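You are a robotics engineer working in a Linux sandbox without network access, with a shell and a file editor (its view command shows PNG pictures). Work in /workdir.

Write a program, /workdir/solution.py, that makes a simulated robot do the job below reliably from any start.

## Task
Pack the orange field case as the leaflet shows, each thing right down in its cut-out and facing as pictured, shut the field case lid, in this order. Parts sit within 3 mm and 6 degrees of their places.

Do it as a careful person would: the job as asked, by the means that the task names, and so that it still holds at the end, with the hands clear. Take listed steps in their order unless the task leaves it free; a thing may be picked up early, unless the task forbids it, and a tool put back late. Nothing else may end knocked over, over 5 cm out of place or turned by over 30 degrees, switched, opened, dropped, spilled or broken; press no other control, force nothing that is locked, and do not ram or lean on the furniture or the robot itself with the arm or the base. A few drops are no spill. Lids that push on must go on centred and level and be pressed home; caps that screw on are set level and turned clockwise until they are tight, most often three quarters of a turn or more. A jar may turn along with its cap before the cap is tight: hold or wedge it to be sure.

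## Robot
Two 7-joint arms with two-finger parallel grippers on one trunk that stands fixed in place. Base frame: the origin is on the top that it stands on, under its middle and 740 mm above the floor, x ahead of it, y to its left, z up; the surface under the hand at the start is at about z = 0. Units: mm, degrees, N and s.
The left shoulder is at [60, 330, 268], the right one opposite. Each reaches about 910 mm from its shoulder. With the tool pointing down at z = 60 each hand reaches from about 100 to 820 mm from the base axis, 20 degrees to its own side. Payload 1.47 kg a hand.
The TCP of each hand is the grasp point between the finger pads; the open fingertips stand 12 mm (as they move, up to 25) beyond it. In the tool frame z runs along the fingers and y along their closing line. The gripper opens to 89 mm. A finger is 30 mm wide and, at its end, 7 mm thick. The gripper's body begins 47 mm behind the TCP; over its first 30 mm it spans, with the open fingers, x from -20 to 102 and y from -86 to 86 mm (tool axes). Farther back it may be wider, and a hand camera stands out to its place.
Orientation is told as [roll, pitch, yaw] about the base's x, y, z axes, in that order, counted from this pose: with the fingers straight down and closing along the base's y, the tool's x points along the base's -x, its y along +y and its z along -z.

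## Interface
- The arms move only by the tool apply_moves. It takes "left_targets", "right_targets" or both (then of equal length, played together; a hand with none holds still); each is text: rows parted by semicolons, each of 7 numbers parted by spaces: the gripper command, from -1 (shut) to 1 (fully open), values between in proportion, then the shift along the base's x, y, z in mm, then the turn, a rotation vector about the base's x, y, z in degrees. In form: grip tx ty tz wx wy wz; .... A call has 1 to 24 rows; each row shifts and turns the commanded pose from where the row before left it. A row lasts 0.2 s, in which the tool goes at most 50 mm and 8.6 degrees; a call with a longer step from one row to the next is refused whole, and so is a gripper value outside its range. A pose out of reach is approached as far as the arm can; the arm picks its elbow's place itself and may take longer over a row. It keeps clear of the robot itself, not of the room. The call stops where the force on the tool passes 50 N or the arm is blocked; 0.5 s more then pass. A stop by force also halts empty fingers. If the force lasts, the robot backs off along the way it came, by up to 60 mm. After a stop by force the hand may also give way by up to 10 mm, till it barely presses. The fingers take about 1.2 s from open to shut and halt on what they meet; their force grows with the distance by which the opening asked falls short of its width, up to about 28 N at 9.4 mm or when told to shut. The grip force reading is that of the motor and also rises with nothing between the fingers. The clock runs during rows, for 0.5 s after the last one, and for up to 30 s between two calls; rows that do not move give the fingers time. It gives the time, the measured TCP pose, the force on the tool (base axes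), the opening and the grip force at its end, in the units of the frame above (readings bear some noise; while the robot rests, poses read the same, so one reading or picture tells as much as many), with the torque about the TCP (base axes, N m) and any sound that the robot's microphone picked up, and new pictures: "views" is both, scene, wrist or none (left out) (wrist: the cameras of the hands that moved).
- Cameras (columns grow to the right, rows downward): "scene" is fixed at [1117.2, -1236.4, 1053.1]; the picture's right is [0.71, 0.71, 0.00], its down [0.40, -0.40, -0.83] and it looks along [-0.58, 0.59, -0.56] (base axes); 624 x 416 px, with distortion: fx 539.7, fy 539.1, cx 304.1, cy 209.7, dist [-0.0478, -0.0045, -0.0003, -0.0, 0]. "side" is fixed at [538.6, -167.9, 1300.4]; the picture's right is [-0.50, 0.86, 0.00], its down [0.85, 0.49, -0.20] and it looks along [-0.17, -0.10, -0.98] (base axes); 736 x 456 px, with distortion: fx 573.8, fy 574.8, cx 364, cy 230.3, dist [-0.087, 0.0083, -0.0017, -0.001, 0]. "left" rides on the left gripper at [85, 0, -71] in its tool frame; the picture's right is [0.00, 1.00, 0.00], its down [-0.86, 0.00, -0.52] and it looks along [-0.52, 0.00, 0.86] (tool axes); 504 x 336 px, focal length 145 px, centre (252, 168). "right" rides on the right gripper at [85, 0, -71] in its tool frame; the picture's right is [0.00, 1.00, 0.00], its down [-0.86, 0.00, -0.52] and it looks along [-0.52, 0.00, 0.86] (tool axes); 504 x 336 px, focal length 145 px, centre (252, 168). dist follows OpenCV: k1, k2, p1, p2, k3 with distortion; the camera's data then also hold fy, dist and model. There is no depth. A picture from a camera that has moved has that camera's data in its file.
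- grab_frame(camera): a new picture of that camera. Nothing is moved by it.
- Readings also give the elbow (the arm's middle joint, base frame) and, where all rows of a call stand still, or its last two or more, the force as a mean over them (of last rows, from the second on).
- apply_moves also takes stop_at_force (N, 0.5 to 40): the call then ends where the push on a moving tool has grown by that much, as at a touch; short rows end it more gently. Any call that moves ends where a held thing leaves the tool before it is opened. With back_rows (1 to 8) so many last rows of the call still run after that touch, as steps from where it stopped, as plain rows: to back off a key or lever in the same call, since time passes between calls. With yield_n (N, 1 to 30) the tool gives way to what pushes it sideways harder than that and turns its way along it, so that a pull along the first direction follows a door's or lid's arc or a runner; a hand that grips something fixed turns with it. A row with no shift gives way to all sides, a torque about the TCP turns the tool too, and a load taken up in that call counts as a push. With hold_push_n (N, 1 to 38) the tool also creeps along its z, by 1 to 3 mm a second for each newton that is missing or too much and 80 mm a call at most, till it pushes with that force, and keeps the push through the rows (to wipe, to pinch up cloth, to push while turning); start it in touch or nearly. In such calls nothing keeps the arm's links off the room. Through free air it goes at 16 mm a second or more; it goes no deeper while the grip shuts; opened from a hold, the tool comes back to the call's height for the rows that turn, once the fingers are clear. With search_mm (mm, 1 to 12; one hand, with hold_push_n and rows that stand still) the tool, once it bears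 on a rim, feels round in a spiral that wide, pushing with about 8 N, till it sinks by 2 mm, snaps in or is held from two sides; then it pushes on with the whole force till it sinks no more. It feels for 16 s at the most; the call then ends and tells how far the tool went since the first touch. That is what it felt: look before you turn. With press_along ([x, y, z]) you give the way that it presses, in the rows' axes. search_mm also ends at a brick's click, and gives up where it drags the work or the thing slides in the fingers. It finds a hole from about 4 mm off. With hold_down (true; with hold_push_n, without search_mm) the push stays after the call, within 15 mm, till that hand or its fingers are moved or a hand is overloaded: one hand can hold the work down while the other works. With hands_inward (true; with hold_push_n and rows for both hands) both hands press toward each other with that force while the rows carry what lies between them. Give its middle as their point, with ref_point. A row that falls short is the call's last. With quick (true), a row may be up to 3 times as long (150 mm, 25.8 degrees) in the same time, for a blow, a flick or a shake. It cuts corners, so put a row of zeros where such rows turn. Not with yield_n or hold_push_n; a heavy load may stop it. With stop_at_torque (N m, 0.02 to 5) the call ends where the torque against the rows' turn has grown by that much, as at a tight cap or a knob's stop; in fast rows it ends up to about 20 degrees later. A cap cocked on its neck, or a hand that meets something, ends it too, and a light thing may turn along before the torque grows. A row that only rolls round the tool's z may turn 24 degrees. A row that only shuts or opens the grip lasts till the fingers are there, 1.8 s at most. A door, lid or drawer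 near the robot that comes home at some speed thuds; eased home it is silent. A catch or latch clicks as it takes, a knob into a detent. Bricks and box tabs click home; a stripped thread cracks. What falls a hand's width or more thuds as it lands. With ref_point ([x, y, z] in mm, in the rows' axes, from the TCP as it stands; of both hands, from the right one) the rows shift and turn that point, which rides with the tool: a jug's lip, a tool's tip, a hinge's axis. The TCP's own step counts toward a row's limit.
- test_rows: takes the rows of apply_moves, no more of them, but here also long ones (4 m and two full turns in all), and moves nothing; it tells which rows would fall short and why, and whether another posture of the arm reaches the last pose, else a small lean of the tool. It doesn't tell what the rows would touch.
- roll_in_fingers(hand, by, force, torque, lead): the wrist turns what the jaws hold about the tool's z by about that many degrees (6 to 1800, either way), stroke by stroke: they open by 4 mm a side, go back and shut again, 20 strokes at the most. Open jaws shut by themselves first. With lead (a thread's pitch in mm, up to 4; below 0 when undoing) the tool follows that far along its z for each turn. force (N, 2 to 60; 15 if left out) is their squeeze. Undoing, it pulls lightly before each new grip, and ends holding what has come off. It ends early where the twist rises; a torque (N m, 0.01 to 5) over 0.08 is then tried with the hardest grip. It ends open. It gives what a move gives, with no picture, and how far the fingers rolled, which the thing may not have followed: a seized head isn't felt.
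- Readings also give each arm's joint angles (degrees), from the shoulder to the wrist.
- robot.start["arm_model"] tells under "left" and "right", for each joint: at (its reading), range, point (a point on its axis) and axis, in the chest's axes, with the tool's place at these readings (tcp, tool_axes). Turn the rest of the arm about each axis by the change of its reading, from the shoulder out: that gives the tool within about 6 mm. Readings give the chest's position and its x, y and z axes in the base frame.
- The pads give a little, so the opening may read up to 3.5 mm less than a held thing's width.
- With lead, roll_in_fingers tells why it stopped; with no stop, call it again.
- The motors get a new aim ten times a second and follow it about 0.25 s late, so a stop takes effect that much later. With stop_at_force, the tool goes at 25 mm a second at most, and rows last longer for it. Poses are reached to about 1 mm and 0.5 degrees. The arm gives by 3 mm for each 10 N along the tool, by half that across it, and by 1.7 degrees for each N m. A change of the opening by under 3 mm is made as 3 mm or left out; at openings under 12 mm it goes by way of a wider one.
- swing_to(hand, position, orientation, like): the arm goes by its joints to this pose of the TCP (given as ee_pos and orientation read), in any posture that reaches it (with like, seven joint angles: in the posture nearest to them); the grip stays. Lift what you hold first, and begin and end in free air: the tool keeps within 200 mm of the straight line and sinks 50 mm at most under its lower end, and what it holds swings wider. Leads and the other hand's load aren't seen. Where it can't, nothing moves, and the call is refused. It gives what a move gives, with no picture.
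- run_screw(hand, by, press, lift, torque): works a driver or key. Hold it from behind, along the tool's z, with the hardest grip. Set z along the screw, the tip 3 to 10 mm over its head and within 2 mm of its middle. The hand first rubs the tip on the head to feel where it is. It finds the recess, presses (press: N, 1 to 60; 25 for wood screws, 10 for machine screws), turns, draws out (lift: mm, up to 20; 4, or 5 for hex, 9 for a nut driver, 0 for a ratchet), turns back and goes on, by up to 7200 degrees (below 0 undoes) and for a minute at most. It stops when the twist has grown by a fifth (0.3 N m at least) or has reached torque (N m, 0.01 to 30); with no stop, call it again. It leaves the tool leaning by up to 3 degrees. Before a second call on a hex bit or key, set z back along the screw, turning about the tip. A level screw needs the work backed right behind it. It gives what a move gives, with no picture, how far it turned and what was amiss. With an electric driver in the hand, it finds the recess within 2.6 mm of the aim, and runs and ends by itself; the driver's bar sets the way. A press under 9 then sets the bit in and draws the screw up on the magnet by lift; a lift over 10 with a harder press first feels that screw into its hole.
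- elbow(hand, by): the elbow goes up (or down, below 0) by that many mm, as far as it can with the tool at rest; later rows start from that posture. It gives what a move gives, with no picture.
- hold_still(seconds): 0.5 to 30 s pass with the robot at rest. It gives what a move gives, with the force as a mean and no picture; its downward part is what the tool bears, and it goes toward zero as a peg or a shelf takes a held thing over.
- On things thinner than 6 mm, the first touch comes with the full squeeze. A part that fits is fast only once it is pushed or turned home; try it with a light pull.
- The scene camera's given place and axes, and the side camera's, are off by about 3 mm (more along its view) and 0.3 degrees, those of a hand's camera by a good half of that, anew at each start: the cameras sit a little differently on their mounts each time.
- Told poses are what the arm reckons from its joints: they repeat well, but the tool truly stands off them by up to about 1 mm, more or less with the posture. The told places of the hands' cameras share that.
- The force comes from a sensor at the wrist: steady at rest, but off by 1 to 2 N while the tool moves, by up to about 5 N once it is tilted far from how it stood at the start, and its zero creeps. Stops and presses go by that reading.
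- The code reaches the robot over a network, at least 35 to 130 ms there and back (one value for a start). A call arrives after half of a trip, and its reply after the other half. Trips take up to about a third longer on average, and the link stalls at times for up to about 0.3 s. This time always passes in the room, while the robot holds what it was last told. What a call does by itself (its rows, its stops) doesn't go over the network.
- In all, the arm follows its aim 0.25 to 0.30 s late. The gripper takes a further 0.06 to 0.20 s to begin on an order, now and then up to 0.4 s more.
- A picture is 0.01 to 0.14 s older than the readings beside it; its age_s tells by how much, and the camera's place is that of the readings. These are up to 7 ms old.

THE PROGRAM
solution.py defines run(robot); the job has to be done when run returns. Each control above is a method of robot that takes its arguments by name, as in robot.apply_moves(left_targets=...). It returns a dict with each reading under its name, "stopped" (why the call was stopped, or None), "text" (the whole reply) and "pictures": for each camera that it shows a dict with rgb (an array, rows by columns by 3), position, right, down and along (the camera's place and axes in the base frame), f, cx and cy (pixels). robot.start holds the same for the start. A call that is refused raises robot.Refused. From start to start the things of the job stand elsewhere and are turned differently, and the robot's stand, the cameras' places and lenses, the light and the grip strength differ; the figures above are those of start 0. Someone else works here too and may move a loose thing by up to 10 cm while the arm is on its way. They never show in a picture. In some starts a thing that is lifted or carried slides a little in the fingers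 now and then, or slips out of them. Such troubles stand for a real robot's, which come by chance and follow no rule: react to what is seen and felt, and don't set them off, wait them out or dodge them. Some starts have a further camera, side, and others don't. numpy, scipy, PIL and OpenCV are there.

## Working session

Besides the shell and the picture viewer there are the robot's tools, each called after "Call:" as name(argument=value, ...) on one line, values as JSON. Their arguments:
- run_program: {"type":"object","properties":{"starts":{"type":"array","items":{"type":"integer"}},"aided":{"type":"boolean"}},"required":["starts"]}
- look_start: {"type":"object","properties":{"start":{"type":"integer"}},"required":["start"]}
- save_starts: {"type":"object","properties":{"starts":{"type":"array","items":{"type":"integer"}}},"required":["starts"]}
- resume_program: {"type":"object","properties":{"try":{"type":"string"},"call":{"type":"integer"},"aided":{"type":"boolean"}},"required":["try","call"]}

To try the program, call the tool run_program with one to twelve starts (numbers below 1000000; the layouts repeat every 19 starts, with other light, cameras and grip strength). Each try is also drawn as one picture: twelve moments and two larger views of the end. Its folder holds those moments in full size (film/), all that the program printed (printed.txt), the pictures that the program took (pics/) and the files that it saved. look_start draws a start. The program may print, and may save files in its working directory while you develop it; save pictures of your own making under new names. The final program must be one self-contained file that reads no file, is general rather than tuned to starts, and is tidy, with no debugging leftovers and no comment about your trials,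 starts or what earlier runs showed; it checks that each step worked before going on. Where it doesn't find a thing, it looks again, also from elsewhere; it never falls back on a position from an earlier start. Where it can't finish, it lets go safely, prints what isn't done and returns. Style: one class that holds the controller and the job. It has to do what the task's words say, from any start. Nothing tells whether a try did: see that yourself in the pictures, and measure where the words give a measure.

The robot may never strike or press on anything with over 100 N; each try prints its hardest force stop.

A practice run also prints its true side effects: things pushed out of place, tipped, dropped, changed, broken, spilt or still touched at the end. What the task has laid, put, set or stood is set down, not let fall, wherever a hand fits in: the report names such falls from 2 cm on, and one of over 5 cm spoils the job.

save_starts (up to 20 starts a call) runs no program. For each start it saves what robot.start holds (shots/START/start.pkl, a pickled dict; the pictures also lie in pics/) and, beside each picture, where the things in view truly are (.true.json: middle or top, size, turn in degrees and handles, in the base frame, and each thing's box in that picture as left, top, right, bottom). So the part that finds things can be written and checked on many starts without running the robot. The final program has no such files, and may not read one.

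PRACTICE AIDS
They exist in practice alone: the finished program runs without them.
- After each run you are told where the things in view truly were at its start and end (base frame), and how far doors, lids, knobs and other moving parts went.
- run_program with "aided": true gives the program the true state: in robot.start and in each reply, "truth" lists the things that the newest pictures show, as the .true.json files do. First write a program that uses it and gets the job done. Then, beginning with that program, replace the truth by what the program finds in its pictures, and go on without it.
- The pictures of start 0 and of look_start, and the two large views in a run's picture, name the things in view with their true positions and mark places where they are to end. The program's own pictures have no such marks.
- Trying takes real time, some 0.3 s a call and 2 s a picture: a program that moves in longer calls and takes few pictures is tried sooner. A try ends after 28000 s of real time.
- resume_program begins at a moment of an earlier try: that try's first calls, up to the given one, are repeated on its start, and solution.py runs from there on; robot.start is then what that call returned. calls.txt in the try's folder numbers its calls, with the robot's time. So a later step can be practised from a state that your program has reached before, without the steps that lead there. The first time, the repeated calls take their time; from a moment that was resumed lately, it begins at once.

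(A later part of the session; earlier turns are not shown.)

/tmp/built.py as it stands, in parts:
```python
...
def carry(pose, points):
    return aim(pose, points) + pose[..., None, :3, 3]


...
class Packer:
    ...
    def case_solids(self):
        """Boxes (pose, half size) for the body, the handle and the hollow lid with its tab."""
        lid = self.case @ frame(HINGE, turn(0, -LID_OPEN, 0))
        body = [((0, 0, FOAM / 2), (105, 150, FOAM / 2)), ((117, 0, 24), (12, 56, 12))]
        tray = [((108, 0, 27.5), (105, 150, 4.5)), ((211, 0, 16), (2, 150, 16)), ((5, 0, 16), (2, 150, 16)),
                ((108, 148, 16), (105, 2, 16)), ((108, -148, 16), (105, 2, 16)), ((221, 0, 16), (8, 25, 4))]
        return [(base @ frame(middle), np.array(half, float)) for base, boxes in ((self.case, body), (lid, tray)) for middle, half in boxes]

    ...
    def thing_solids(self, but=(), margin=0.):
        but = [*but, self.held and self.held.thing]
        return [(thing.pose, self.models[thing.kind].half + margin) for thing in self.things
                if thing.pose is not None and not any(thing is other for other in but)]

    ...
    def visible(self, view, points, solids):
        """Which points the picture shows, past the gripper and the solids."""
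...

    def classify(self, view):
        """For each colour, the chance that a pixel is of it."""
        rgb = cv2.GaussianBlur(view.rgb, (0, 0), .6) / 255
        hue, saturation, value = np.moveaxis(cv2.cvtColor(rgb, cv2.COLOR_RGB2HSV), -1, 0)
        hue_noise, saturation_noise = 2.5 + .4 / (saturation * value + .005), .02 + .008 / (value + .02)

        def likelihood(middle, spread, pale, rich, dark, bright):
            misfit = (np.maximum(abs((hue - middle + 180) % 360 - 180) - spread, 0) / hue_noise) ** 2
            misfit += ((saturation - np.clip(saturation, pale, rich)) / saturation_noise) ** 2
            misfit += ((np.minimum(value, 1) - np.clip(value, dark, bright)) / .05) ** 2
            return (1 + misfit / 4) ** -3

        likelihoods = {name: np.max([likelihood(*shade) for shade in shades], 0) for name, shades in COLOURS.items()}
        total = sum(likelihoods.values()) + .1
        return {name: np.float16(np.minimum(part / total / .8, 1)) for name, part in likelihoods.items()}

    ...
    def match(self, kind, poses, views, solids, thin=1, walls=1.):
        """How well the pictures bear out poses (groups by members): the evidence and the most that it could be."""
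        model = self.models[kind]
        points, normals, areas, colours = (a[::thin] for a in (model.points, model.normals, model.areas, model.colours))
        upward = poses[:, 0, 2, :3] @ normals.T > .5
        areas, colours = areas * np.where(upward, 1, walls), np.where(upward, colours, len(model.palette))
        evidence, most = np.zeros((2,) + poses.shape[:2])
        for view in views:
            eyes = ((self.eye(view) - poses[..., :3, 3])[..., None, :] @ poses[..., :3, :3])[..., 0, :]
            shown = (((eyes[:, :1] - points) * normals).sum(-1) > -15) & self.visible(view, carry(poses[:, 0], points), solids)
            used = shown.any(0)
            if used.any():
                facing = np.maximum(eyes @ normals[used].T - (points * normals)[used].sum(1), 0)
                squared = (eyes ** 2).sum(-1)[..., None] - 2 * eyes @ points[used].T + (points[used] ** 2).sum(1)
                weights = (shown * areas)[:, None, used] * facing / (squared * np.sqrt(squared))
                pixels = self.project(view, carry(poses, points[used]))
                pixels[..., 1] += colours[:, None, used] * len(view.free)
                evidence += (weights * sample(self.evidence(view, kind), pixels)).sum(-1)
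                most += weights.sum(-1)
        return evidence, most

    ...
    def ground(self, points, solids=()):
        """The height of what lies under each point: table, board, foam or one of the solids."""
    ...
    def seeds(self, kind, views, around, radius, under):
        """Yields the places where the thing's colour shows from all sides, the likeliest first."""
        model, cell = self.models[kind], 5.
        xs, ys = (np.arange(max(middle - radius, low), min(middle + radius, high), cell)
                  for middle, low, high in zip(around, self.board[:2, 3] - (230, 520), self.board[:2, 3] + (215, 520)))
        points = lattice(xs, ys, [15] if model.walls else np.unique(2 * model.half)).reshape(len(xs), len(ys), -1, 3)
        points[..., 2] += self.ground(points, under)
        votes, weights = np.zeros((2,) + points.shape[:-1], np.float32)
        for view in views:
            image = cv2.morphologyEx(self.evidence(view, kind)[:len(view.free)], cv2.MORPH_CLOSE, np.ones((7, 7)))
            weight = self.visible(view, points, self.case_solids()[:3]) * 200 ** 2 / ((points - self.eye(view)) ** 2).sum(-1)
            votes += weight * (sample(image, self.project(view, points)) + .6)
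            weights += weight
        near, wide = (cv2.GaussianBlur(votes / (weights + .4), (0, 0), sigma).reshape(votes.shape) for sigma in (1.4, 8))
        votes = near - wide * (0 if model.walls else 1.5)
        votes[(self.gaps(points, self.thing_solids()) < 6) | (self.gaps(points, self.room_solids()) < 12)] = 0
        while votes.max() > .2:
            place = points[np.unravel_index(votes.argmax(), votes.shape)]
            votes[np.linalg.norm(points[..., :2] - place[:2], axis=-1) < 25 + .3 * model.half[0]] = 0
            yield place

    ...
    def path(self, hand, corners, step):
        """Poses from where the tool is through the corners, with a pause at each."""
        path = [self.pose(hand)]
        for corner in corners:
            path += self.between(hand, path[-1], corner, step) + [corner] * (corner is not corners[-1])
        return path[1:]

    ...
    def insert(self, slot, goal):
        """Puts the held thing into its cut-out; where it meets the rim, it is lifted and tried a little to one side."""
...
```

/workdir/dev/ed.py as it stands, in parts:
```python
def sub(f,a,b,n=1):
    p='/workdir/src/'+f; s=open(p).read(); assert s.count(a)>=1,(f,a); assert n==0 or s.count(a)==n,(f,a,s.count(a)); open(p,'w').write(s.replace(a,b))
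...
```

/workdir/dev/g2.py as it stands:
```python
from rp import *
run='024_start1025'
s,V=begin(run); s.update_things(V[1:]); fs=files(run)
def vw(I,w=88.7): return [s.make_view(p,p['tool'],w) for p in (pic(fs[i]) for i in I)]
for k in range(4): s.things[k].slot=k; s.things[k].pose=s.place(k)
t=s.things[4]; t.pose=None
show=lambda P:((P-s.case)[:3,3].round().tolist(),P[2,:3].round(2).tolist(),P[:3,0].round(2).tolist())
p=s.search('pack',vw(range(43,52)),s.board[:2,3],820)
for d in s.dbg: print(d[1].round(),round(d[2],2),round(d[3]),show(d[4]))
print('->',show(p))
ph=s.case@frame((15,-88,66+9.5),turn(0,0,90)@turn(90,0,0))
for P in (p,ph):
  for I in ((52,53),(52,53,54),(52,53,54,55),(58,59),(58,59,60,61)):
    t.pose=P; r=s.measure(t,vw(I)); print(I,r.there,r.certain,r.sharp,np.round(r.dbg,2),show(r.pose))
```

```bash
cd /workdir; cat src/6_plan.py src/7_job.py src/9_tail.py
```

```text
    # ---- Planning

    def grasp_costs(self, thing, hand, poses, allowed=True, approach=APPROACHES[0], ways=()):
        """How awkward each grasp is with the thing at each of the poses; infinite where it can't be made.

        The ways are changes of the tool's pose that have to be clear as well."""
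        model, solids, (spare, lean) = self.models[thing.kind], self.obstacles(hand, [thing]), approach
        tools = poses[:, None] @ model.grasps
        from_above = (abs(tools[..., 2, 1]) < (.2 if model.round else .6)) & (tools[..., 2, 2] < -.55)
        allowed = allowed & from_above & (abs(lean[3]) * model.widths < 700)
        tools = tools @ at_pads(lean)
        costs = np.full(tools.shape[:2], np.inf)
        for width in np.unique(model.widths):
            chosen, points = allowed & (model.widths == width), self.hand_points(width + spare)
            gap, joints = self.clearance(hand, tools[chosen], points, solids)
            for way in ways:
                clear = gap > .5
                gap[clear] = np.minimum(gap[clear], self.clearance(hand, way(tools[chosen][clear]), points, solids)[0])
            awkward = 6 / (abs(gap) + 1) + 4 * (1 + tools[chosen][:, 2, 2]) + (joints[:, 6] / 130) ** 6
            awkward += 30 / (abs(joints[:, 3]) + 1) + 40 / (abs(joints[:, 5]) + 1) + (joints[:, 4] / 70) ** 4
            costs[chosen] = np.where(gap > .5, awkward, np.inf)
        return costs + model.dislike + 6 * (hand == 'left')

    def taking_costs(self, thing, hand, poses):
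        """The costs of picking the thing up, by approach, pose and grasp; what has failed before costs more."""
        ways = [lambda tools, move=move, distance=distance: move(tools, distance) for move in (drawn_back, raised) for distance in (20, 45)]
        costs = np.array([self.grasp_costs(thing, hand, poses, True, approach, ways) + 2.5 * bool(k) + abs(approach[1][3]) / 6
                          for k, approach in enumerate(APPROACHES)])
        for other, tool in thing.tried:
            tools = np.array([poses[:, None] @ self.models[thing.kind].grasps @ at_pads(lean) for _, lean in APPROACHES])
            costs += 8 * (np.linalg.norm((tools - tool)[..., :3, :] * (20, 20, 20, 1), axis=(3, 4)) < 6) * (other == hand)
        return costs

    def free_places(self, thing):
        """Poses in which the thing may be set down for a new grasp, and how awkward each is."""
        model, solids, poses = self.models[thing.kind], self.thing_solids([thing]) + self.case_solids()[:1], []
        for side in (-1, 1):
            for ys, count in (([230, 280, 330], 2), ([470], 1)):
                spots = carry(self.board, lattice([-75, -25, 25, 75], side * np.array(ys), [25]))
                worth = self.gaps(spots, solids, 100.) - np.abs(np.linalg.norm(spots[:, :2] - (60, -330), axis=1) - 430) / 20
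                for _ in range(count):
                    spot = spots[worth.argmax()]
                    worth[np.linalg.norm(spots - spot, axis=1) < 80] = -99
                    poses += [frame(spot, turn(0, 0, yaw) @ axes) for axes in model.rests for yaw in range(0, 360, 45)]
        poses = np.array(poses)
        ground = self.ground(poses[:, :3, 3])
        poses[:, 2, 3] = ground + self.height(thing.kind, poses)
        room = self.gaps(carry(poses, self.shell(thing.kind)), solids).min(1)
        awkward = 40 / np.maximum(room, 1) + np.linalg.norm(poses[:, :2, 3] - thing.pose[:2, 3], axis=1) / 400
        return poses[room > 10], (awkward + 3 * (poses[:, 2, 2] < .7) + (ground == 0))[room > 10]

    def plan(self, thing, slot=None, away_from=None, direct=True):
        """The first move on the cheapest way to the cut-out, or else to a free place away from a point; None if there is none.

        Unless it may go there directly, the thing is set down on its way to the cut-out."""
        model, pose = self.models[thing.kind], thing.pose
        if model.round and abs(pose[2, 2]) < .9:
            pose = pose @ frame(axes=turn(0, 0, np.degrees(np.arctan2(pose[2, 1], pose[2, 0]))))
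        starts = np.array([pose @ frame(axes=axes) for axes in model.equals])
        goals = np.array([self.place(slot) @ frame(axes=axes) for axes in model.equals[::6]] if slot is not None else []).reshape(-1, 4, 4)
        ends = self.grasp_costs(thing, 'right', goals, model.inserting, APPROACHES[1], [lambda tools: raised(tools, 45)])
        take = self.taking_costs(thing, 'right', starts)
        step = direct and self.first_move(thing, 'right', starts, take[:2], goals, ends, 24.)
        if step:
            step.slot = slot
            return step
        places, awkward = self.free_places(thing)
        holds = self.grasp_costs(thing, 'right', places)
        if slot is None:
            onward = awkward + np.where(np.linalg.norm(places[:, :2, 3] - away_from[:2], axis=1) < 170, np.inf, 20 * (places[:, 2, 2] < .7))
        else:
            to_go = finish = ends.min(0)
            for _ in range(4):
                onward = (holds + to_go).min(1) + awkward + 10
                to_go = np.minimum(finish, (holds + onward[:, None]).min(0, initial=np.inf))
        return (self.first_move(thing, 'right', starts, take, places, holds + onward[:, None])
                or self.first_move(thing, 'left', starts, self.taking_costs(thing, 'left', starts), places,
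                                   self.grasp_costs(thing, 'left', places) + onward[:, None]))

    def first_move(self, thing, hand, starts, take, goals, ends, limit=np.inf):
        """The cheapest pair of a grasp and a place to let go that has a clear way between them.

        A thing taken with a leaning hand may or may not turn with the pads, so half of the lean is reckoned with."""
        model, solids = self.models[thing.kind], self.obstacles(hand, [thing])
        total = take.min((0, 1)) + ends
        for _ in range(30):
            if not total.min(initial=np.inf) < limit:
                return None
            goal, k = np.unravel_index(total.argmin(), total.shape)
            approach, start = np.unravel_index(take[..., k].argmin(), take.shape[:2])
            (spare, lean), width = APPROACHES[approach], model.widths[k]
            grasp = model.grasps[k] @ at_pads(lean * (0, 0, 1, .5, 0, 0))
            tool, release = starts[start] @ model.grasps[k] @ at_pads(lean), goals[goal] @ grasp
            way_out = np.array([drawn_back(release, 20), drawn_back(release, 45)])
            loaded = self.loaded_points(thing.kind, width, np.linalg.inv(grasp))
            if (self.clearance(hand, way_out, self.hand_points(width + 6), solids)[0].min() > 0
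                    and self.route(hand, raised(tool, 45), raised(release, 45), loaded, solids)):
                return Record(thing=thing, hand=hand, start=starts[start], grasp=grasp, tool=tool, width=width, spare=spare,
                              roll=lean[3], goal=goals[goal], slot=None)
            total[:, k] += 1.5
            total[goal] += .5
            total[goal, k] = np.inf
        return None

    def make_room(self, thing):
        """A move that takes a neighbour out of the thing's way."""
        others = [other for other in self.loose() if other is not thing and other.pose is not None]
        shell = carry(thing.pose, self.shell(thing.kind))
        gaps = [self.gaps(shell, [(other.pose, self.models[other.kind].half)]).min() for other in others]
        for gap, other in sorted(zip(gaps, others), key=lambda pair: pair[0]):
            if gap < 130:
                self.inspect(other)
                step = self.plan(other, away_from=thing.pose[:3, 3])
                if step:
                    return step
        raise Setback('the %s cannot be grasped' % thing.kind)

    # ---- Handling

    def lose_hold(self):
        """Reckons with the thing lying under the hand."""
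        held, self.held = self.held, None
        if held:
            held.thing.pose = self.pose(held.hand) @ held.pose
            held.thing.pose[2, 3] = self.ground(held.thing.pose[:3, 3]) + self.height(held.thing.kind, held.thing.pose)
        raise Setback('the fingers lost their hold')

    def still_there(self, thing):
        views, solids = [self.look()], self.occluders(thing.pose[:3, 3], [thing])
        pose = self.climb(thing.kind, thing.pose[None], views, solids, (1.5, 1.5, 0, 0, 0, 2.5), 6)
        if pose[2, 2] > .9:
            pose = self.fit_edges(thing.kind, pose, views, solids, FLAT)[0]
        share, area = self.agreement(thing.kind, pose, views, solids)
        self.log_there(thing, pose, share, area)
        return area < 150 or share > .5 and np.linalg.norm((pose - thing.pose)[:3, 3]) < (4.5 if area > 400 else 7)

    def pick(self, step):
        thing, hand, tool = step.thing, step.hand, step.tool
        thing.pose = step.start
        thing.tried.append((hand, tool))
        self.grip(hand, step.width + step.spare)
        self.travel(hand, drawn_back(tool, 45))
        if hand == 'right' and not self.still_there(thing):
            raise Setback('the %s is no longer where it was' % thing.kind)
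        self.settle(hand, drawn_back(tool, 45))
        if not (self.feel_to(hand, drawn_back(tool, 20)) and self.feel_to(hand, tool)):
            raise Setback('the fingers met something on their way to the %s' % thing.kind)
        self.settle(hand, tool)
        self.grip(hand, 0)
        width = self.now[hand + '_gripper_width']
        if not -5 < width - step.width < 3 + abs(step.roll) / 4:
            self.grip(hand, step.width + step.spare)
            thing.pose = thing.pose if width > 8 else None
            raise Setback('the fingers did not close on the %s as they should' % thing.kind)
        slack = np.linalg.inv(self.pose(hand)) @ tool
        pitch = np.degrees(np.arctan2(slack[0, 2], slack[2, 2]))
        self.held = Record(thing=thing, hand=hand, origin=thing.pose, width=step.width,
                           pose=frame(slack[:3, 3] * (1, 0, 1), turn(0, pitch, 0)) @ np.linalg.inv(step.grasp))
        if step.slot is not None:
            self.check_hold(self.look())
        if not self.follow(hand, [raised(self.pose(hand), 45)], 15, stop_at_force=10):
            raise Setback('the %s does not come free' % thing.kind)

    def check_hold(self, view):
        """Measures where along the pads the held thing is; they keep it centred and square."""
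        held = self.held
        pose, share = self.fit_edges(held.thing.kind, view.tool @ held.pose, [view], [], (3, 0, 0, 0, 0, 0), view.tool)
        self.log_hold('grip', view, np.linalg.inv(view.tool) @ pose, share)
        if share > .4:
            held.pose = (held.pose + np.linalg.inv(view.tool) @ pose) / 2

    def tool_for(self, pose, height):
        """Where the tool has to be for the held thing to be that high above the pose."""
        return raised(pose, height) @ np.linalg.inv(self.held.pose)

    def let_go(self, spare):
        held, self.held = self.held, None
        held.thing.pose = self.pose(held.hand) @ held.pose
        self.grip(held.hand, held.width + spare)
        self.follow(held.hand, [drawn_back(self.pose(held.hand), 45)], 15)

    def set_down(self, pose):
        hand = self.held.hand
        self.travel(hand, self.tool_for(pose, 45))
        if self.feel_to(hand, self.tool_for(pose, 12), 4.):
            self.feel_to(hand, self.tool_for(pose, -8), 4., 1.5)
        self.let_go(10)

    def lower(self, goal):
        """Lowers the held thing till it bears on something; tells whether that is the cut-out's floor.

        A thing that has slid down in the fingers meets both the rim and the floor early."""
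        depth = FOAM - FLOOR
        for height, step in ((depth + 8, 3.), (depth + 5.5, 3.), (depth + 3, 3.), (-6, 1.5)):
            if not self.feel_to('right', self.tool_for(goal, height), 4.5, step):
                break
            self.log_aim(goal, height)
        if 1.5 < self.height_over(goal) < depth - 3:
            self.log_aim(goal, -1)
            self.feel_to('right', self.tool_for(goal, -6), 6., 1.5)
        self.log_aim(goal, -1)
        return self.height_over(goal) < depth - 6

    def height_over(self, goal):
        return (self.pose() @ self.held.pose - goal)[2, 3]

    def insert(self, slot, goal):
        """Puts the held thing into its cut-out; where it meets the rim, it is lifted and tried a little to one side."""
        way = np.linalg.inv(self.place(slot)) @ goal
        self.travel('right', self.tool_for(goal, 48))
        for poke in POKES:
            self.feel_to('right', self.tool_for(goal, 35), 4.5)
            if not self.check_case(self.look()):
                raise Setback('the case is no longer where it was')
            goal = self.place(slot) @ way
            if self.lower(moved(goal, np.r_[aim(self.pose(), (*poke, 0)), 0, 0, 0])):
                return self.let_go(6)
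        raise Setback('the %s does not go into its cut-out' % self.held.thing.kind)

    def sits(self, kind, pose, slot):
        place = self.place(slot)
        return np.linalg.norm((pose - place)[:3, 3]) < 2.2 and self.same_way(kind, pose, place, 9 if self.models[kind].round else 4)

    def seen_seated(self, thing, slot, views):
        """Whether the pictures show the thing down in its cut-out, the right way round."""
        kind, place = thing.kind, self.place(slot)
        solids = self.occluders(place[:3, 3], [thing], 0.)
        pose, share = self.fit_edges(kind, place, views, solids, FLAT)
        marks = max(self.mark_score(kind, pose @ frame(axes=axes), views, solids) for axes in self.models[kind].equals)
        self.log_seat(kind, pose, place, share, marks, self.agreement(kind, pose, views, solids)[0])
        return share > .45 and marks > .1 and self.sits(kind, pose, slot) and self.agreement(kind, pose, views, solids)[0] > .5

    def transfer(self, step):
        if step.hand == 'left':
            self.park('right')
        self.pick(step)
        if step.slot is None:
            self.set_down(step.goal)
        else:
            self.insert(step.slot, step.goal)
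        step.thing.tried = []
        if step.hand == 'left':
            self.park('left')

    def free_hands(self):
        """Sets down what is held, where it came from if that can be, and takes the hands up."""
        for back in (True, False):
            try:
                if self.held and back:
                    self.feel_to(self.held.hand, raised(self.pose(self.held.hand), 45), 10., 15.)
                    self.set_down(self.held.origin)
                elif self.held:
                    self.feel_to(self.held.hand, raised(self.pose(self.held.hand), -self.pose(self.held.hand)[2, 3]), 4., 2.)
                    self.let_go(10)
            except Setback as setback:
                print('While letting go,', setback)
        for hand in ('right', 'left'):
            if self.pose(hand)[2, 3] < 100:
                self.feel_to(hand, raised(drawn_back(self.pose(hand), 20), 30), 15.)

    # ---- The job

    def regain_view(self):
        """Makes sure of the case's place after a setback."""
        self.try_travel('left', tool_pose(PARKED['left']))
        if not any(self.check_case(view) for view in self.look_from(self.case, CASE_VIEWS[:1])):
            self.find_case()
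        for thing in self.things:
            if thing.slot is not None:
                thing.pose = self.place(thing.slot)

    def pack(self, slot):
        """Brings a thing into this cut-out, by way of new grasps if need be."""
        kind, place, upset, misses = LEAFLET[slot][0], self.place(slot)[:3, 3], False, 0
        for _ in range(14):
            thing = min((thing for thing in self.loose() if thing.kind == kind),
                        key=lambda thing: -1 if thing.pose is None else np.linalg.norm(thing.pose[:3, 3] - place))
            try:
                if upset:
                    self.regain_view()
                found = self.inspect(thing)
                seated, upset, misses = self.sits(kind, thing.pose, slot), False, 0
                if not seated:
                    step = self.plan(thing, slot, direct=found.flat or found.sharp and not thing.tried) or self.make_room(thing)
                    self.log_step(step)
                    self.transfer(step)
                    seated = step.slot is not None and self.seen_seated(thing, slot, [self.look()])
                if seated:
                    thing.slot, thing.pose = slot, self.place(slot)
                    return
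            except (Setback, self.robot.Refused) as setback:
                print('Trying again, as', setback)
                self.free_hands()
                upset, misses = True, misses + (thing.pose is None)
                if misses > 3:
                    break
        raise Setback('the %s could not be packed' % kind)

    def pack_all(self):
        """Fills the cut-outs in the leaflet's order, then looks them all over and mends what isn't right."""
        for _ in range(3):
            for slot in range(len(LEAFLET)):
                if all(thing.slot != slot for thing in self.things):
                    self.pack(slot)
            views = self.look_from(self.case, PACKED_VIEWS)
            self.fit_case(views, (2.5, 1.5))
            for thing in self.things:
                if not self.seen_seated(thing, thing.slot, views):
                    thing.slot = None
            if not self.loose():
                return
        raise Setback('not everything sits in its cut-out')

    def tab_pose(self, angle, lean, deep, forward):
        """The tool's pose on the lid's tab; deep and forward tell where on the pads the tab lies."""
        tab = carry(frame(HINGE, turn(0, -angle, 0)), [(225.5, 0, 16)])[0]
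        return self.case @ tool_pose(tab, (0, -lean, 180)) @ frame((15 - forward, 0, deep - fingertip(TAB)))

    def swing_lid(self, angles, hold):
        """Takes the tab and carries it along its arc, giving way to what pulls along the lid or its hinge."""
        idle, give = np.array(self.now['right_ft_force']), np.zeros(6)
        self.grip('right', 0)
        if abs(self.now['right_gripper_width'] - TAB) > 5:
            raise Setback("the fingers did not close on the lid's tab")
        for angle in angles:
            goal = moved(self.tab_pose(angle, *hold), give)
            if not (self.follow('right', [goal], 12) if angle > 4 else self.feel_to('right', goal, 20., 2.)):
                break
            across = self.case[:3, :3] @ turn(0, -angle, 0)[:, 2]
            force = self.now['right_ft_force'] - idle
            give[:3] += .15 * (force - across * (force @ across))
            self.log_lid(angle, force, give)

    def lower_lid(self):
        """Pulls the open lid upright by its tab, shifts the grip and takes the lid down."""
        self.grip('right', TAB + 24)
        self.travel('right', drawn_back(self.tab_pose(LID_OPEN, *TAB_HIGH), 40))
        if not self.feel_to('right', self.tab_pose(LID_OPEN, *TAB_HIGH), 4.):
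            raise Setback("the fingers met something on their way to the lid's tab")
        self.settle('right', self.tab_pose(LID_OPEN, *TAB_HIGH))
        self.swing_lid((96, 90, 84), TAB_HIGH)
        self.grip('right', TAB + 22)
        self.follow('right', [self.tab_pose(84, *TAB_LOW)], 12)
        self.swing_lid([*range(78, 0, -6), -1.5], TAB_LOW)

    def press_lid(self):
        """Takes the tab of a lid that is down, and presses it home."""
        self.follow('right', [raised(self.tab_pose(0, *TAB_LOW), 120)])
        self.feel_to('right', self.tab_pose(1, *TAB_LOW), 4.)
        self.swing_lid([-4], TAB_LOW)

    def latched(self):
        """Whether the lid, held by its tab, is down and stays so under a light pull."""
        self.log_lid('end', self.now['right_ft_force'], self.now.get('heard'))
        self.grip('right', TAB + 10)
        self.grip('right', 0)
        down = abs(difference(self.pose(), self.tab_pose(0, *TAB_LOW))[:3]).max() < 14 and abs(self.now['right_gripper_width'] - TAB) < 5
        return down and not self.feel_to('right', raised(self.pose(), 7), 4., 1.)

    def shut_lid(self):
        is_open = True
        for _ in range(4):
            try:
                self.lower_lid() if is_open else self.press_lid()
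                if self.latched():
                    return
            except (Setback, self.robot.Refused) as setback:
                print('Trying again, as', setback)
            finally:
                self.log_lid('pull', self.pose()[:3, 3], self.now.get('heard'))
                self.grip('right', TAB + 24)
                self.follow('right', [drawn_back(self.pose(), 60)], 20)
            self.follow('right', [raised(self.pose(), 400 - self.pose()[2, 3]), tool_pose(PARKED['right'])])
            is_open = self.spot_case(self.look())[0] > .7
            if is_open:
                self.regain_view()
        raise Setback('the lid is not latched')

    def run(self):
        try:
            self.swing('left', tool_pose(PARKED['left']))
            views = self.find_case()
            self.board = self.case
            self.balance(views)
            self.survey(views)
            self.pack_all()
            self.shut_lid()
            print('The case is packed and its lid is latched.')
        except (Setback, self.robot.Refused) as setback:
            self.free_hands()
            missing = ', '.join(thing.kind for thing in self.things if thing.slot is None) or 'nothing'
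            print('Stopped, as %s. The lid is not latched. Not packed: %s.' % (setback, missing))


def run(robot):
    Packer(robot).run()
```

```bash
cd /workdir/dev; export OMP_NUM_THREADS=1 OPENBLAS_NUM_THREADS=1; cat rig.py; cat ed.py; sh -c 'cat build.sh'; time python g2.py; ls -la /tmp/inst*.pkl; cat m1.py; cat t1.py; cat p2.py; cat p6.py
```

```text
import glob,time,types,sys
from data import *
from mont import mont
src=''.join(open(f).read() for f in sorted(glob.glob('/workdir/src/[0-9]_*.py')))
open('/tmp/built.py','w').write(src); sys.path.insert(0,'/tmp')
from built import *
START=pickle.load(open('/workdir/shots/0/start.pkl','rb'))
CAL=pickle.load(open('/workdir/dev/cal.pkl','rb'))
NAME={'green':'green box','purple':'purple box','red':'red pot','teal':'teal pot','pink':'pink pot'}
def kname(n):
    k=kind_of(n); return NAME.get(k,k)
def setup(k):
    s=Packer(types.SimpleNamespace(start=START)); s.case,s.mount=CAL[k]; s.board=s.case.copy(); s.dbg=[]
    V=views(k); W=[s.make_view(p,p['tool'],p['width']) for p in V]
    for p,w in zip(V,W): w.tag=p['tag']; w.truth=p['truth']
    s.balance(W[1:5]); s.off=s.case[:3,3]-np.round(s.case[:3,3],-1)
    return s,W
def true_of(s,W,kind,pose):
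    T=[t for w in W for t in w.truth if kname(t['name'])==kind and 'size' in t]
    return min(T,key=lambda t:np.linalg.norm(np.array(t['centre'])-pose[:3,3]))
def err(s,t,kind,pose):
    d=pose[:3,3]-s.off-t['centre']; tilt=np.degrees(np.arccos(np.clip(pose[2,2],-1,1)))
    yaw=np.degrees(np.arctan2(pose[1,0],pose[0,0]))-t['yaw']-(-90 if kind=='pack' else 180)
    per=180 if kind in('hub','green box','purple box') else 360
    yaw=0 if 'pot' in kind else (yaw+per/2)%per-per/2
    return d,tilt-t.get('tilt',0),yaw
def draw(s,v,things,sc=2):
    im=cv2.resize(255*(v.rgb/255)**.8,None,fx=sc,fy=sc,interpolation=cv2.INTER_CUBIC).clip(0,255).astype(np.uint8)
    for kind,pose in things:
        h=s.models[kind].half; C=lattice([-1,1],[-1,1],[-1,1]); uv=(s.project(v,carry(pose,C*h))+.5)*sc-.5
        for i in range(8):
            for j in range(i):
                if abs(C[i]-C[j]).sum()==2: cv2.line(im,tuple(np.round(uv[i]*16).astype(int)),tuple(np.round(uv[j]*16).astype(int)),(255,0,0) if C[i,0]+C[j,0]==2 and C[i,2]+C[j,2]==2 else (255,255,0) if C[i,2]+C[j,2]==2 else (0,255,255),1,cv2.LINE_AA,4)
    return im
PAL=dict(mat=(20,70,40),wood=(110,90,60),orange=(255,120,0),black=(0,0,0),white=(255,255,255),cream=(255,240,160),olive=(150,190,150),blue=(60,120,255),green=(0,255,0),purple=(160,0,255),yellow=(255,255,0),red=(255,0,0),teal=(0,220,220),pink=(255,130,200))
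def classes(s,v):
    e=s.evidence(v).reshape(len(COLOURS),*v.free.shape); im=np.array([PAL[c] for c in COLOURS],float)[e.argmax(0)]; im[e.max(0)<=0]=(90,90,110); return im
def sub(f,a,b,n=1):
    p='/workdir/src/'+f; s=open(p).read(); assert s.count(a)>=1,(f,a); assert n==0 or s.count(a)==n,(f,a,s.count(a)); open(p,'w').write(s.replace(a,b))
def between(f,a,b,new):
    p='/workdir/src/'+f; s=open(p).read(); i=s.index(a); j=s.index(b,i); open(p,'w').write(s[:i]+new+s[j:])
cd /workdir; cat src/[0-9]_*.py > solution.py; python -m py_compile solution.py
[ 450. -361.   66.] 0.77 2069 ([26.0, -73.0, 60.0], [0.0, 1.0, 0.0], [0.02, 1.0, 0.0])
-> ([26.0, -73.0, 60.0], [0.0, 1.0, 0.0], [0.02, 1.0, 0.0])
(52, 53) True False False [   0.67 1035.1     0.07    0.      0.      0.55] ([24.0, -88.0, 80.0], [0.01, 0.18, -0.98], [-0.03, -1.0, 0.01])
(52, 53, 54) True False False [   0.72 2134.58    0.      1.      0.      0.43] ([25.0, -98.0, 61.0], [0.0, 1.0, 0.0], [-0.01, 1.0, 0.0])
(52, 53, 54, 55) True True False [   0.69 2113.31    0.76    0.      0.      0.44] ([14.0, -91.0, 77.0], [-0.0, 0.56, -0.83], [0.01, -1.0, -0.0])
(58, 59) False False False [   0.71 2534.09    0.      1.      0.      0.24] ([11.0, -69.0, 61.0], [0.0, 1.0, 0.0], [0.57, 0.82, 0.0])
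(58, 59, 60, 61) True False False [   0.67 2282.15    0.17    0.     -0.07    0.36] ([20.0, -85.0, 80.0], [-0.01, -1.0, 0.05], [0.02, 1.0, -0.01])
(52, 53) True False False [   0.75 1117.31    0.04    0.      0.      0.45] ([32.0, -96.0, 55.0], [0.07, -0.21, -0.97], [0.03, 1.0, 0.07])
(52, 53, 54) True False False [   0.71 2128.75    0.06    0.     -0.05    0.42] ([16.0, -93.0, 73.0], [-0.01, 1.0, 0.06], [0.02, -1.0, -0.01])
(52, 53, 54, 55) True True False [   0.69 2118.83    0.37    0.      0.      0.4 ] ([14.0, -91.0, 77.0], [0.0, 0.57, -0.82], [0.02, -1.0, 0.0])
(58, 59) True False False [   0.68 2346.58    0.03    0.      0.      0.39] ([11.0, -83.0, 85.0], [0.21, 0.97, -0.08], [0.06, 0.98, 0.21])
(58, 59, 60, 61) False True False [   0.65 2265.54    0.32    0.     -0.07    0.48] ([24.0, -85.0, 84.0], [0.0, -1.0, 0.05], [0.0, 1.0, 0.0])
-rw-r--r-- 1 agent agent 25523 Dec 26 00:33 /tmp/inst.pkl
-rw-r--r-- 1 agent agent 10248 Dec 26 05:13 /tmp/inst2.pkl
from rv import *
from multiprocessing import Pool
cv2.setNumThreads(1)
import os
I=pickle.load(open("/tmp/inst%s.pkl"%os.environ.get("SET",""),"rb"))
def inst(i):
    run,ns,kind,at=I[i]
    s,v=load(run,ns[-1]); first=load(run,ns[0])[1]
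    V=[load(run,n)[1] for n in ns]; s,_=load(run,ns[0])
    th=min((t for t in s.loose() if t.kind==kind and t.pose is not None),key=lambda t:np.linalg.norm((t.pose-s.board)[:3,3]-at))
    s.off=s.board[:3,3]-np.round(s.board[:3,3],-1); s.random=np.random.default_rng(i)
    return s,V,th,true_of(s,V,kind,th.pose)
def job(i):
    try: s,V,th,t=inst(i)
    except ValueError: return None
    t0=time.time()
    r=s.measure(th,V); r=(r.there,r.certain,r.sharp); d,dt,dy=err(s,t,th.kind,th.pose)
    return i,th.kind,t['tilt'],[bool(x) for x in r],d,dt,dy,s.dbg,getattr(s,'dbg2',()),(np.array(t['centre'])-s.board[:3,3]).round(),time.time()-t0
if __name__=='__main__':
    sel=eval(sys.argv[1]) if len(sys.argv)>1 else range(len(I))
    with Pool(2) as p: R=[r for r in p.imap(job,sel) if r]
    pickle.dump(R,open('/tmp/m1.pkl','wb'))
    f=lambda x:np.round(np.array(x,float),2).tolist()
    for i,kind,tilt,r,d,dt,dy,dbg,dbg2,at,_ in R:
        lean=4<tilt%90<86
        if lean or np.linalg.norm(d)>2.3 or abs(dt)>3 or (tilt<45 and abs(dy)>3) or not all(r) or len(sys.argv)>2:
            print(i,I[i][0][2:],kind,'T',tilt,f(at),''.join('ny'[x] for x in r),'err',np.round(d,1).tolist(),round(dt),round(dy) if tilt<45 else '',f(dbg),f(dbg2))
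    print(len(R),np.percentile([np.linalg.norm(r[4]) for r in R],[50,90,99]),np.mean([r[-1] for r in R]))
from rv import *
import re,os
from multiprocessing import Pool
cv2.setNumThreads(1)
L=[]
for run in sorted(os.listdir('/workdir/runs')):
    if run[:3] not in sys.argv[1:]: continue
    at=None
    for l in open('/workdir/runs/%s/log.txt'%run):
        m=re.search(r'STEP (.*?) (right|left) .*from (\[.*?\])',l)
        if m: kind,at=m[1],np.array(eval(m[3]))
        m=re.search(r'there (\[.*?\]) (\S+) (\d+) TRUE-EST (\[.*?\]) y\S+ T(\d+) v (\d+)',l)
        if m: L.append((run,int(m[6]),kind,at,np.linalg.norm(eval(m[1])),float(m[2]),eval(m[4]),int(m[5])))
def job(a):
    run,n,kind,at,old,oshare,e,T=a
    s,v=load(run,n); th=min((t for t in s.loose() if t.kind==kind and t.pose is not None),key=lambda t:np.linalg.norm((t.pose-s.board)[:3,3]-at))
    out=[]; s.look=lambda:v; s.log_there=lambda thing,pose,share,area:out.extend((np.linalg.norm((pose-thing.pose)[:3,3]),share,area))
    ok=s.still_there(th); del s.look,s.log_there
    return a,ok,out
with Pool(2) as p: R=list(p.imap(job,L))
for (run,n,kind,at,old,oshare,e,T),ok,out in R:
    if (np.linalg.norm(e)<3.5 and (not ok or old>4.5 or out[0]>3.3)) or (ok and np.linalg.norm(e)>=3.5): print(run,n,kind,'T',T,e,'old %.1f %.2f'%(old,oshare),ok,np.round(out,2))
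print(len(R),sum(not r[1] for r in R),np.percentile([r[2][0] for r in R if np.linalg.norm(r[0][6])<3.5],[50,90,99]))
from rig import *
from multiprocessing import Pool
cv2.setNumThreads(1)
def job(k):
    s,W=setup(k); S=[w for w in W if w.tag in('case','survey')]; t0=time.time(); o=[]
    for kind in sorted([l[0] for l in LEAFLET],key=lambda k:THINGS[k][1]==0):
        s.dbg=[]; pose=s.search(kind,S,s.board[:2,3],600)
        if pose is None: o.append('  %d %s NONE %s'%(k,kind,[(d[1].round().tolist(),round(float(d[2]),2)) for d in s.dbg])); continue
        s.things.append(Record(kind=kind,pose=pose)); t=true_of(s,W,kind,pose); d,ti,ya=err(s,t,kind,pose)
        sh=[x[2] for x in s.dbg if x[4] is pose][0]
        if abs(d).max()>6 or abs(ti)>15 or sh<.68: o.append('  %d %-10s T%d d %s tilt %.0f yaw %.0f  %s'%(k,kind,t.get('tilt',0),d.round(),ti,ya,' '.join('%.2f/%d'%(x[2],x[3]) for x in s.dbg)))
    pickle.dump([(t.kind,t.pose) for t in s.things if t.pose is not None],open('/tmp/things%d.pkl'%k,'wb'))
    return '%d %.0fs '%(k,time.time()-t0)+''.join('\n'+x for x in o)+('\n' if o else '')
if __name__=='__main__':
    with Pool(2) as p:
        for r in p.imap(job,eval(sys.argv[1])): print(r,end='')
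from rig import *
from multiprocessing import Pool
cv2.setNumThreads(1)
def job(k):
    s=Packer(types.SimpleNamespace(start=START)); s.case,s.mount=CAL[k]; s.board=s.case.copy(); o=[]
    s.now['left_ee_pos']=PARKED['left']; s.now['left_orientation']=(0,0,180); s.now['right_ee_pos']=PARKED['right']; s.now['right_orientation']=(0,0,180)
    s.things=[Record(kind=a,pose=b,slot=None,tried=[]) for a,b in pickle.load(open('/tmp/things%d.pkl'%k,'rb'))]
    for th in s.things:
        f=s.levelled(th.kind,th.pose)
        if f is not None: th.pose=f
    t0=time.time()
    for slot,(kind,*_) in enumerate(LEAFLET):
        th=min((t for t in s.loose() if t.kind==kind),key=lambda t:np.linalg.norm(t.pose[:3,3]-s.place(slot)[:3,3])); seq=[]
        for n in range(6):
            st=s.plan(th,slot)
            if not st: seq.append('NONE'); break
            a=lambda P:'%d/%d/%d'%tuple(tool_angles(P).round())
            seq.append('%s%d+%d %s>%s%s'%(st.hand[0],st.width,st.spare,a(st.tool),a(st.goal@st.grasp),'' if st.slot is not None else '@%d,%d'%tuple((st.goal-s.board)[:2,3].round()))); th.pose=st.goal
            if st.slot is not None: break
        th.slot=slot; th.pose=s.place(slot)
        if len(seq)>1 or seq==['NONE']: o.append('   %s: %s'%(kind,'; '.join(seq)))
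    return '%d cx%d %.0fs\n'%(k,s.case[0,3].round(-1),time.time()-t0)+''.join(x+'\n' for x in o)
if __name__=='__main__':
    with Pool(2) as p:
        for r in p.imap(job,eval(sys.argv[1])): print(r,end='')
real	1m21.352s
user	1m20.136s
sys	0m2.407s
```

```bash
cd /workdir/dev; cp -r ../src ../src_v8a; python - <<'E'
s=open('rig.py').read()
s=s.replace("src=''.join(open(f).read() for f in sorted(glob.glob('/workdir/src/[0-9]_*.py')))\nopen('/tmp/built.py','w').write(src); sys.path.insert(0,'/tmp')",
"import os\nSRC=os.environ.get('SRC','src'); src=''.join(open(f).read() for f in sorted(glob.glob('/workdir/%s/[0-9]_*.py'%SRC)))\nos.makedirs('/tmp/b_'+SRC,exist_ok=True); open('/tmp/b_%s/built.py'%SRC,'w').write(src); sys.path.insert(0,'/tmp/b_'+SRC)")
open('rig.py','w').write(s)
E
cat rv.py
python - <<'E'
from ed import *
sub('3_see.py','''    def classify(self, view):''','''    def telling(self, kind, view, points, solids):
        """Which points the picture shows, and not in front of a solid that is a thing of the same kind and colour."""
        eye, shown = self.eye(view), self.visible(view, points, solids)
        twins = [solid for solid in solids if any(solid[0] is thing.pose for thing in self.things if thing.kind == kind)]
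        if twins:
            onward = (eye[2] - self.ground(points)) / np.maximum(eye[2] - points[..., 2], 1)
            shown &= self.visible(view, eye + (points - eye) * onward[..., None], twins)
        return shown

    def classify(self, view):''')
sub('3_see.py',"> -15) & self.visible(view, carry(poses[:, 0], points), solids)","> -15) & self.telling(kind, view, carry(poses[:, 0], points), solids)")
sub('3_see.py',"""        votes, weights = np.zeros((2,) + points.shape[:-1], np.float32)
""","""        votes, weights = np.zeros((2,) + points.shape[:-1], np.float32)
        solids = self.case_solids()[:3] + self.thing_solids([thing for thing in self.things if thing.kind != kind], 2.)
""")
sub('3_see.py',"weight = self.visible(view, points, self.case_solids()[:3]) * 200","weight = self.telling(kind, view, points, solids) * 200")
E
export OMP_NUM_THREADS=1 OPENBLAS_NUM_THREADS=1; time python g2.py
```

```text
from rig import *
def load(run,n):
    d=pickle.load(open('/workdir/runs/%s/v%03d.pkl'%(run,n),'rb'))
    s=load.s=getattr(load,'s',None) or Packer(types.SimpleNamespace(start=START))
    s.case,s.board,s.mount,s.gains=d['case'],d['board'],d['mount'],d.get('gains',d.get('white')); s.now.update(d['now'])
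    s.things=[Record(**t) for t in d['things']]
    v=Record(**d['view']); v.raw=v.rgb.astype(np.float32); s.develop(v); s.mask_gripper(v); v.tag=d['tag']; v.truth=d['truth']; v.time=d['time']
    s.held=None
    if d['held']:
        h=Record(**d['held']); c=[t for t in s.things if t.kind==h.thing and t.slot is None and t.pose is not None]
        h.thing=min(c,key=lambda t:np.linalg.norm(t.pose-h.origin)); s.held=h
    return s,v
def count(run): return len(glob.glob('/workdir/runs/%s/v*.pkl'%run))
def tags(run): return [pickle.load(open('/workdir/runs/%s/v%03d.pkl'%(run,n),'rb'))['tag'] for n in range(1,count(run)+1)]
def crop(s,v,centre,r=60,sc=4,pts=None,dots=None):
    c=np.round(s.project(v,centre)).astype(int); o=c-r
    M=np.array([[sc,0,(.5-o[0])*sc-.5],[0,sc,(.5-o[1])*sc-.5]],float)
    im=cv2.warpAffine(255*(v.rgb/255)**.8,M,(2*r*sc,2*r*sc),flags=cv2.INTER_CUBIC).clip(0,255).astype(np.uint8)
    for P,col in ((pts,(255,0,0)),(dots,(255,255,0))):
        if P is not None:
            for p in P: cv2.circle(im,tuple(np.round((M[:,:2]@p+M[:,2])*16).astype(int)),16,col,-1,cv2.LINE_AA,4)
    return im
[ 435. -511.   24.] 0.92 1100 ([13.0, -261.0, 27.0], [0.0, 0.03, 1.0], [0.99, -0.15, 0.0])
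-> ([13.0, -261.0, 27.0], [0.0, 0.03, 1.0], [0.99, -0.15, 0.0])
(52, 53) True True True [  0.91 657.9    0.33   1.     0.33   0.92] ([12.0, -261.0, 27.0], [-0.0, -0.0, 1.0], [0.99, -0.14, -0.0])
(52, 53, 54) True False True [  0.89 257.8    0.16   1.     0.16   0.85] ([2.0, -260.0, 27.0], [-0.0, -0.0, 1.0], [0.99, -0.16, -0.0])
(52, 53, 54, 55) True True True [  0.91 450.2    0.7    1.     0.7    0.94] ([12.0, -262.0, 27.0], [0.0, -0.0, 1.0], [0.99, -0.14, 0.0])
(58, 59) True True True [  0.9  323.49   0.42   1.     0.42   0.97] ([13.0, -261.0, 27.0], [0.0, -0.0, 1.0], [0.99, -0.14, 0.0])
(58, 59, 60, 61) True True True [  0.9  646.15   1.36   1.     1.36   0.94] ([13.0, -262.0, 27.0], [0.0, -0.0, 1.0], [0.99, -0.14, 0.0])
(52, 53) False True False [  0.45 307.06   0.22   0.     0.     0.45] ([30.0, -83.0, 63.0], [0.04, 0.07, -1.0], [0.04, -1.0, 0.04])
(52, 53, 54) False False False [  0.42 600.69   0.04   0.    -0.     0.39] ([15.0, -82.0, 73.0], [-0.11, -0.98, 0.13], [-0.06, 0.99, -0.11])
(52, 53, 54, 55) False False False [  0.43 689.81   0.04   0.     0.     0.4 ] ([12.0, -84.0, 70.0], [0.26, 0.95, -0.19], [0.38, 0.89, 0.26])
(58, 59) False False False [  0.46 703.91   0.     0.    -0.02   0.42] ([4.0, -89.0, 72.0], [0.1, -0.99, 0.06], [0.03, 0.99, 0.1])
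(58, 59, 60, 61) False True False [  0.43 679.8    1.17   0.     0.     0.3 ] ([11.0, -79.0, 81.0], [0.07, 0.56, -0.83], [0.0, -1.0, 0.07])
real	1m13.876s
user	1m12.917s
sys	0m1.951s
```

```bash
cd /workdir/dev; export OMP_NUM_THREADS=1 OPENBLAS_NUM_THREADS=1; (python p2.py "range(19)" > /tmp/p2_new.txt 2>&1; python m1.py "[i for i in range(len(I)) if I[i][2]=='pack']" > /tmp/m1_new.txt 2>&1; SRC=src_v8a python m1.py "[i for i in range(len(I)) if I[i][2]=='pack']" > /tmp/m1_old.txt 2>&1; SET=2 python m1.py "[i for i in range(len(I)) if I[i][2]=='pack']" > /tmp/m2_new.txt 2>&1; SET=2 SRC=src_v8a python m1.py "[i for i in range(len(I)) if I[i][2]=='pack']" > /tmp/m2_old.txt 2>&1); tail -n 40 /tmp/p2_new.txt /tmp/m1_new.txt /tmp/m1_old.txt /tmp/m2_new.txt /tmp/m2_old.txt
```

```text
Still running in the background as job /tmp/bash_jobs.1000/0860fd58716e (pid 10219).
```

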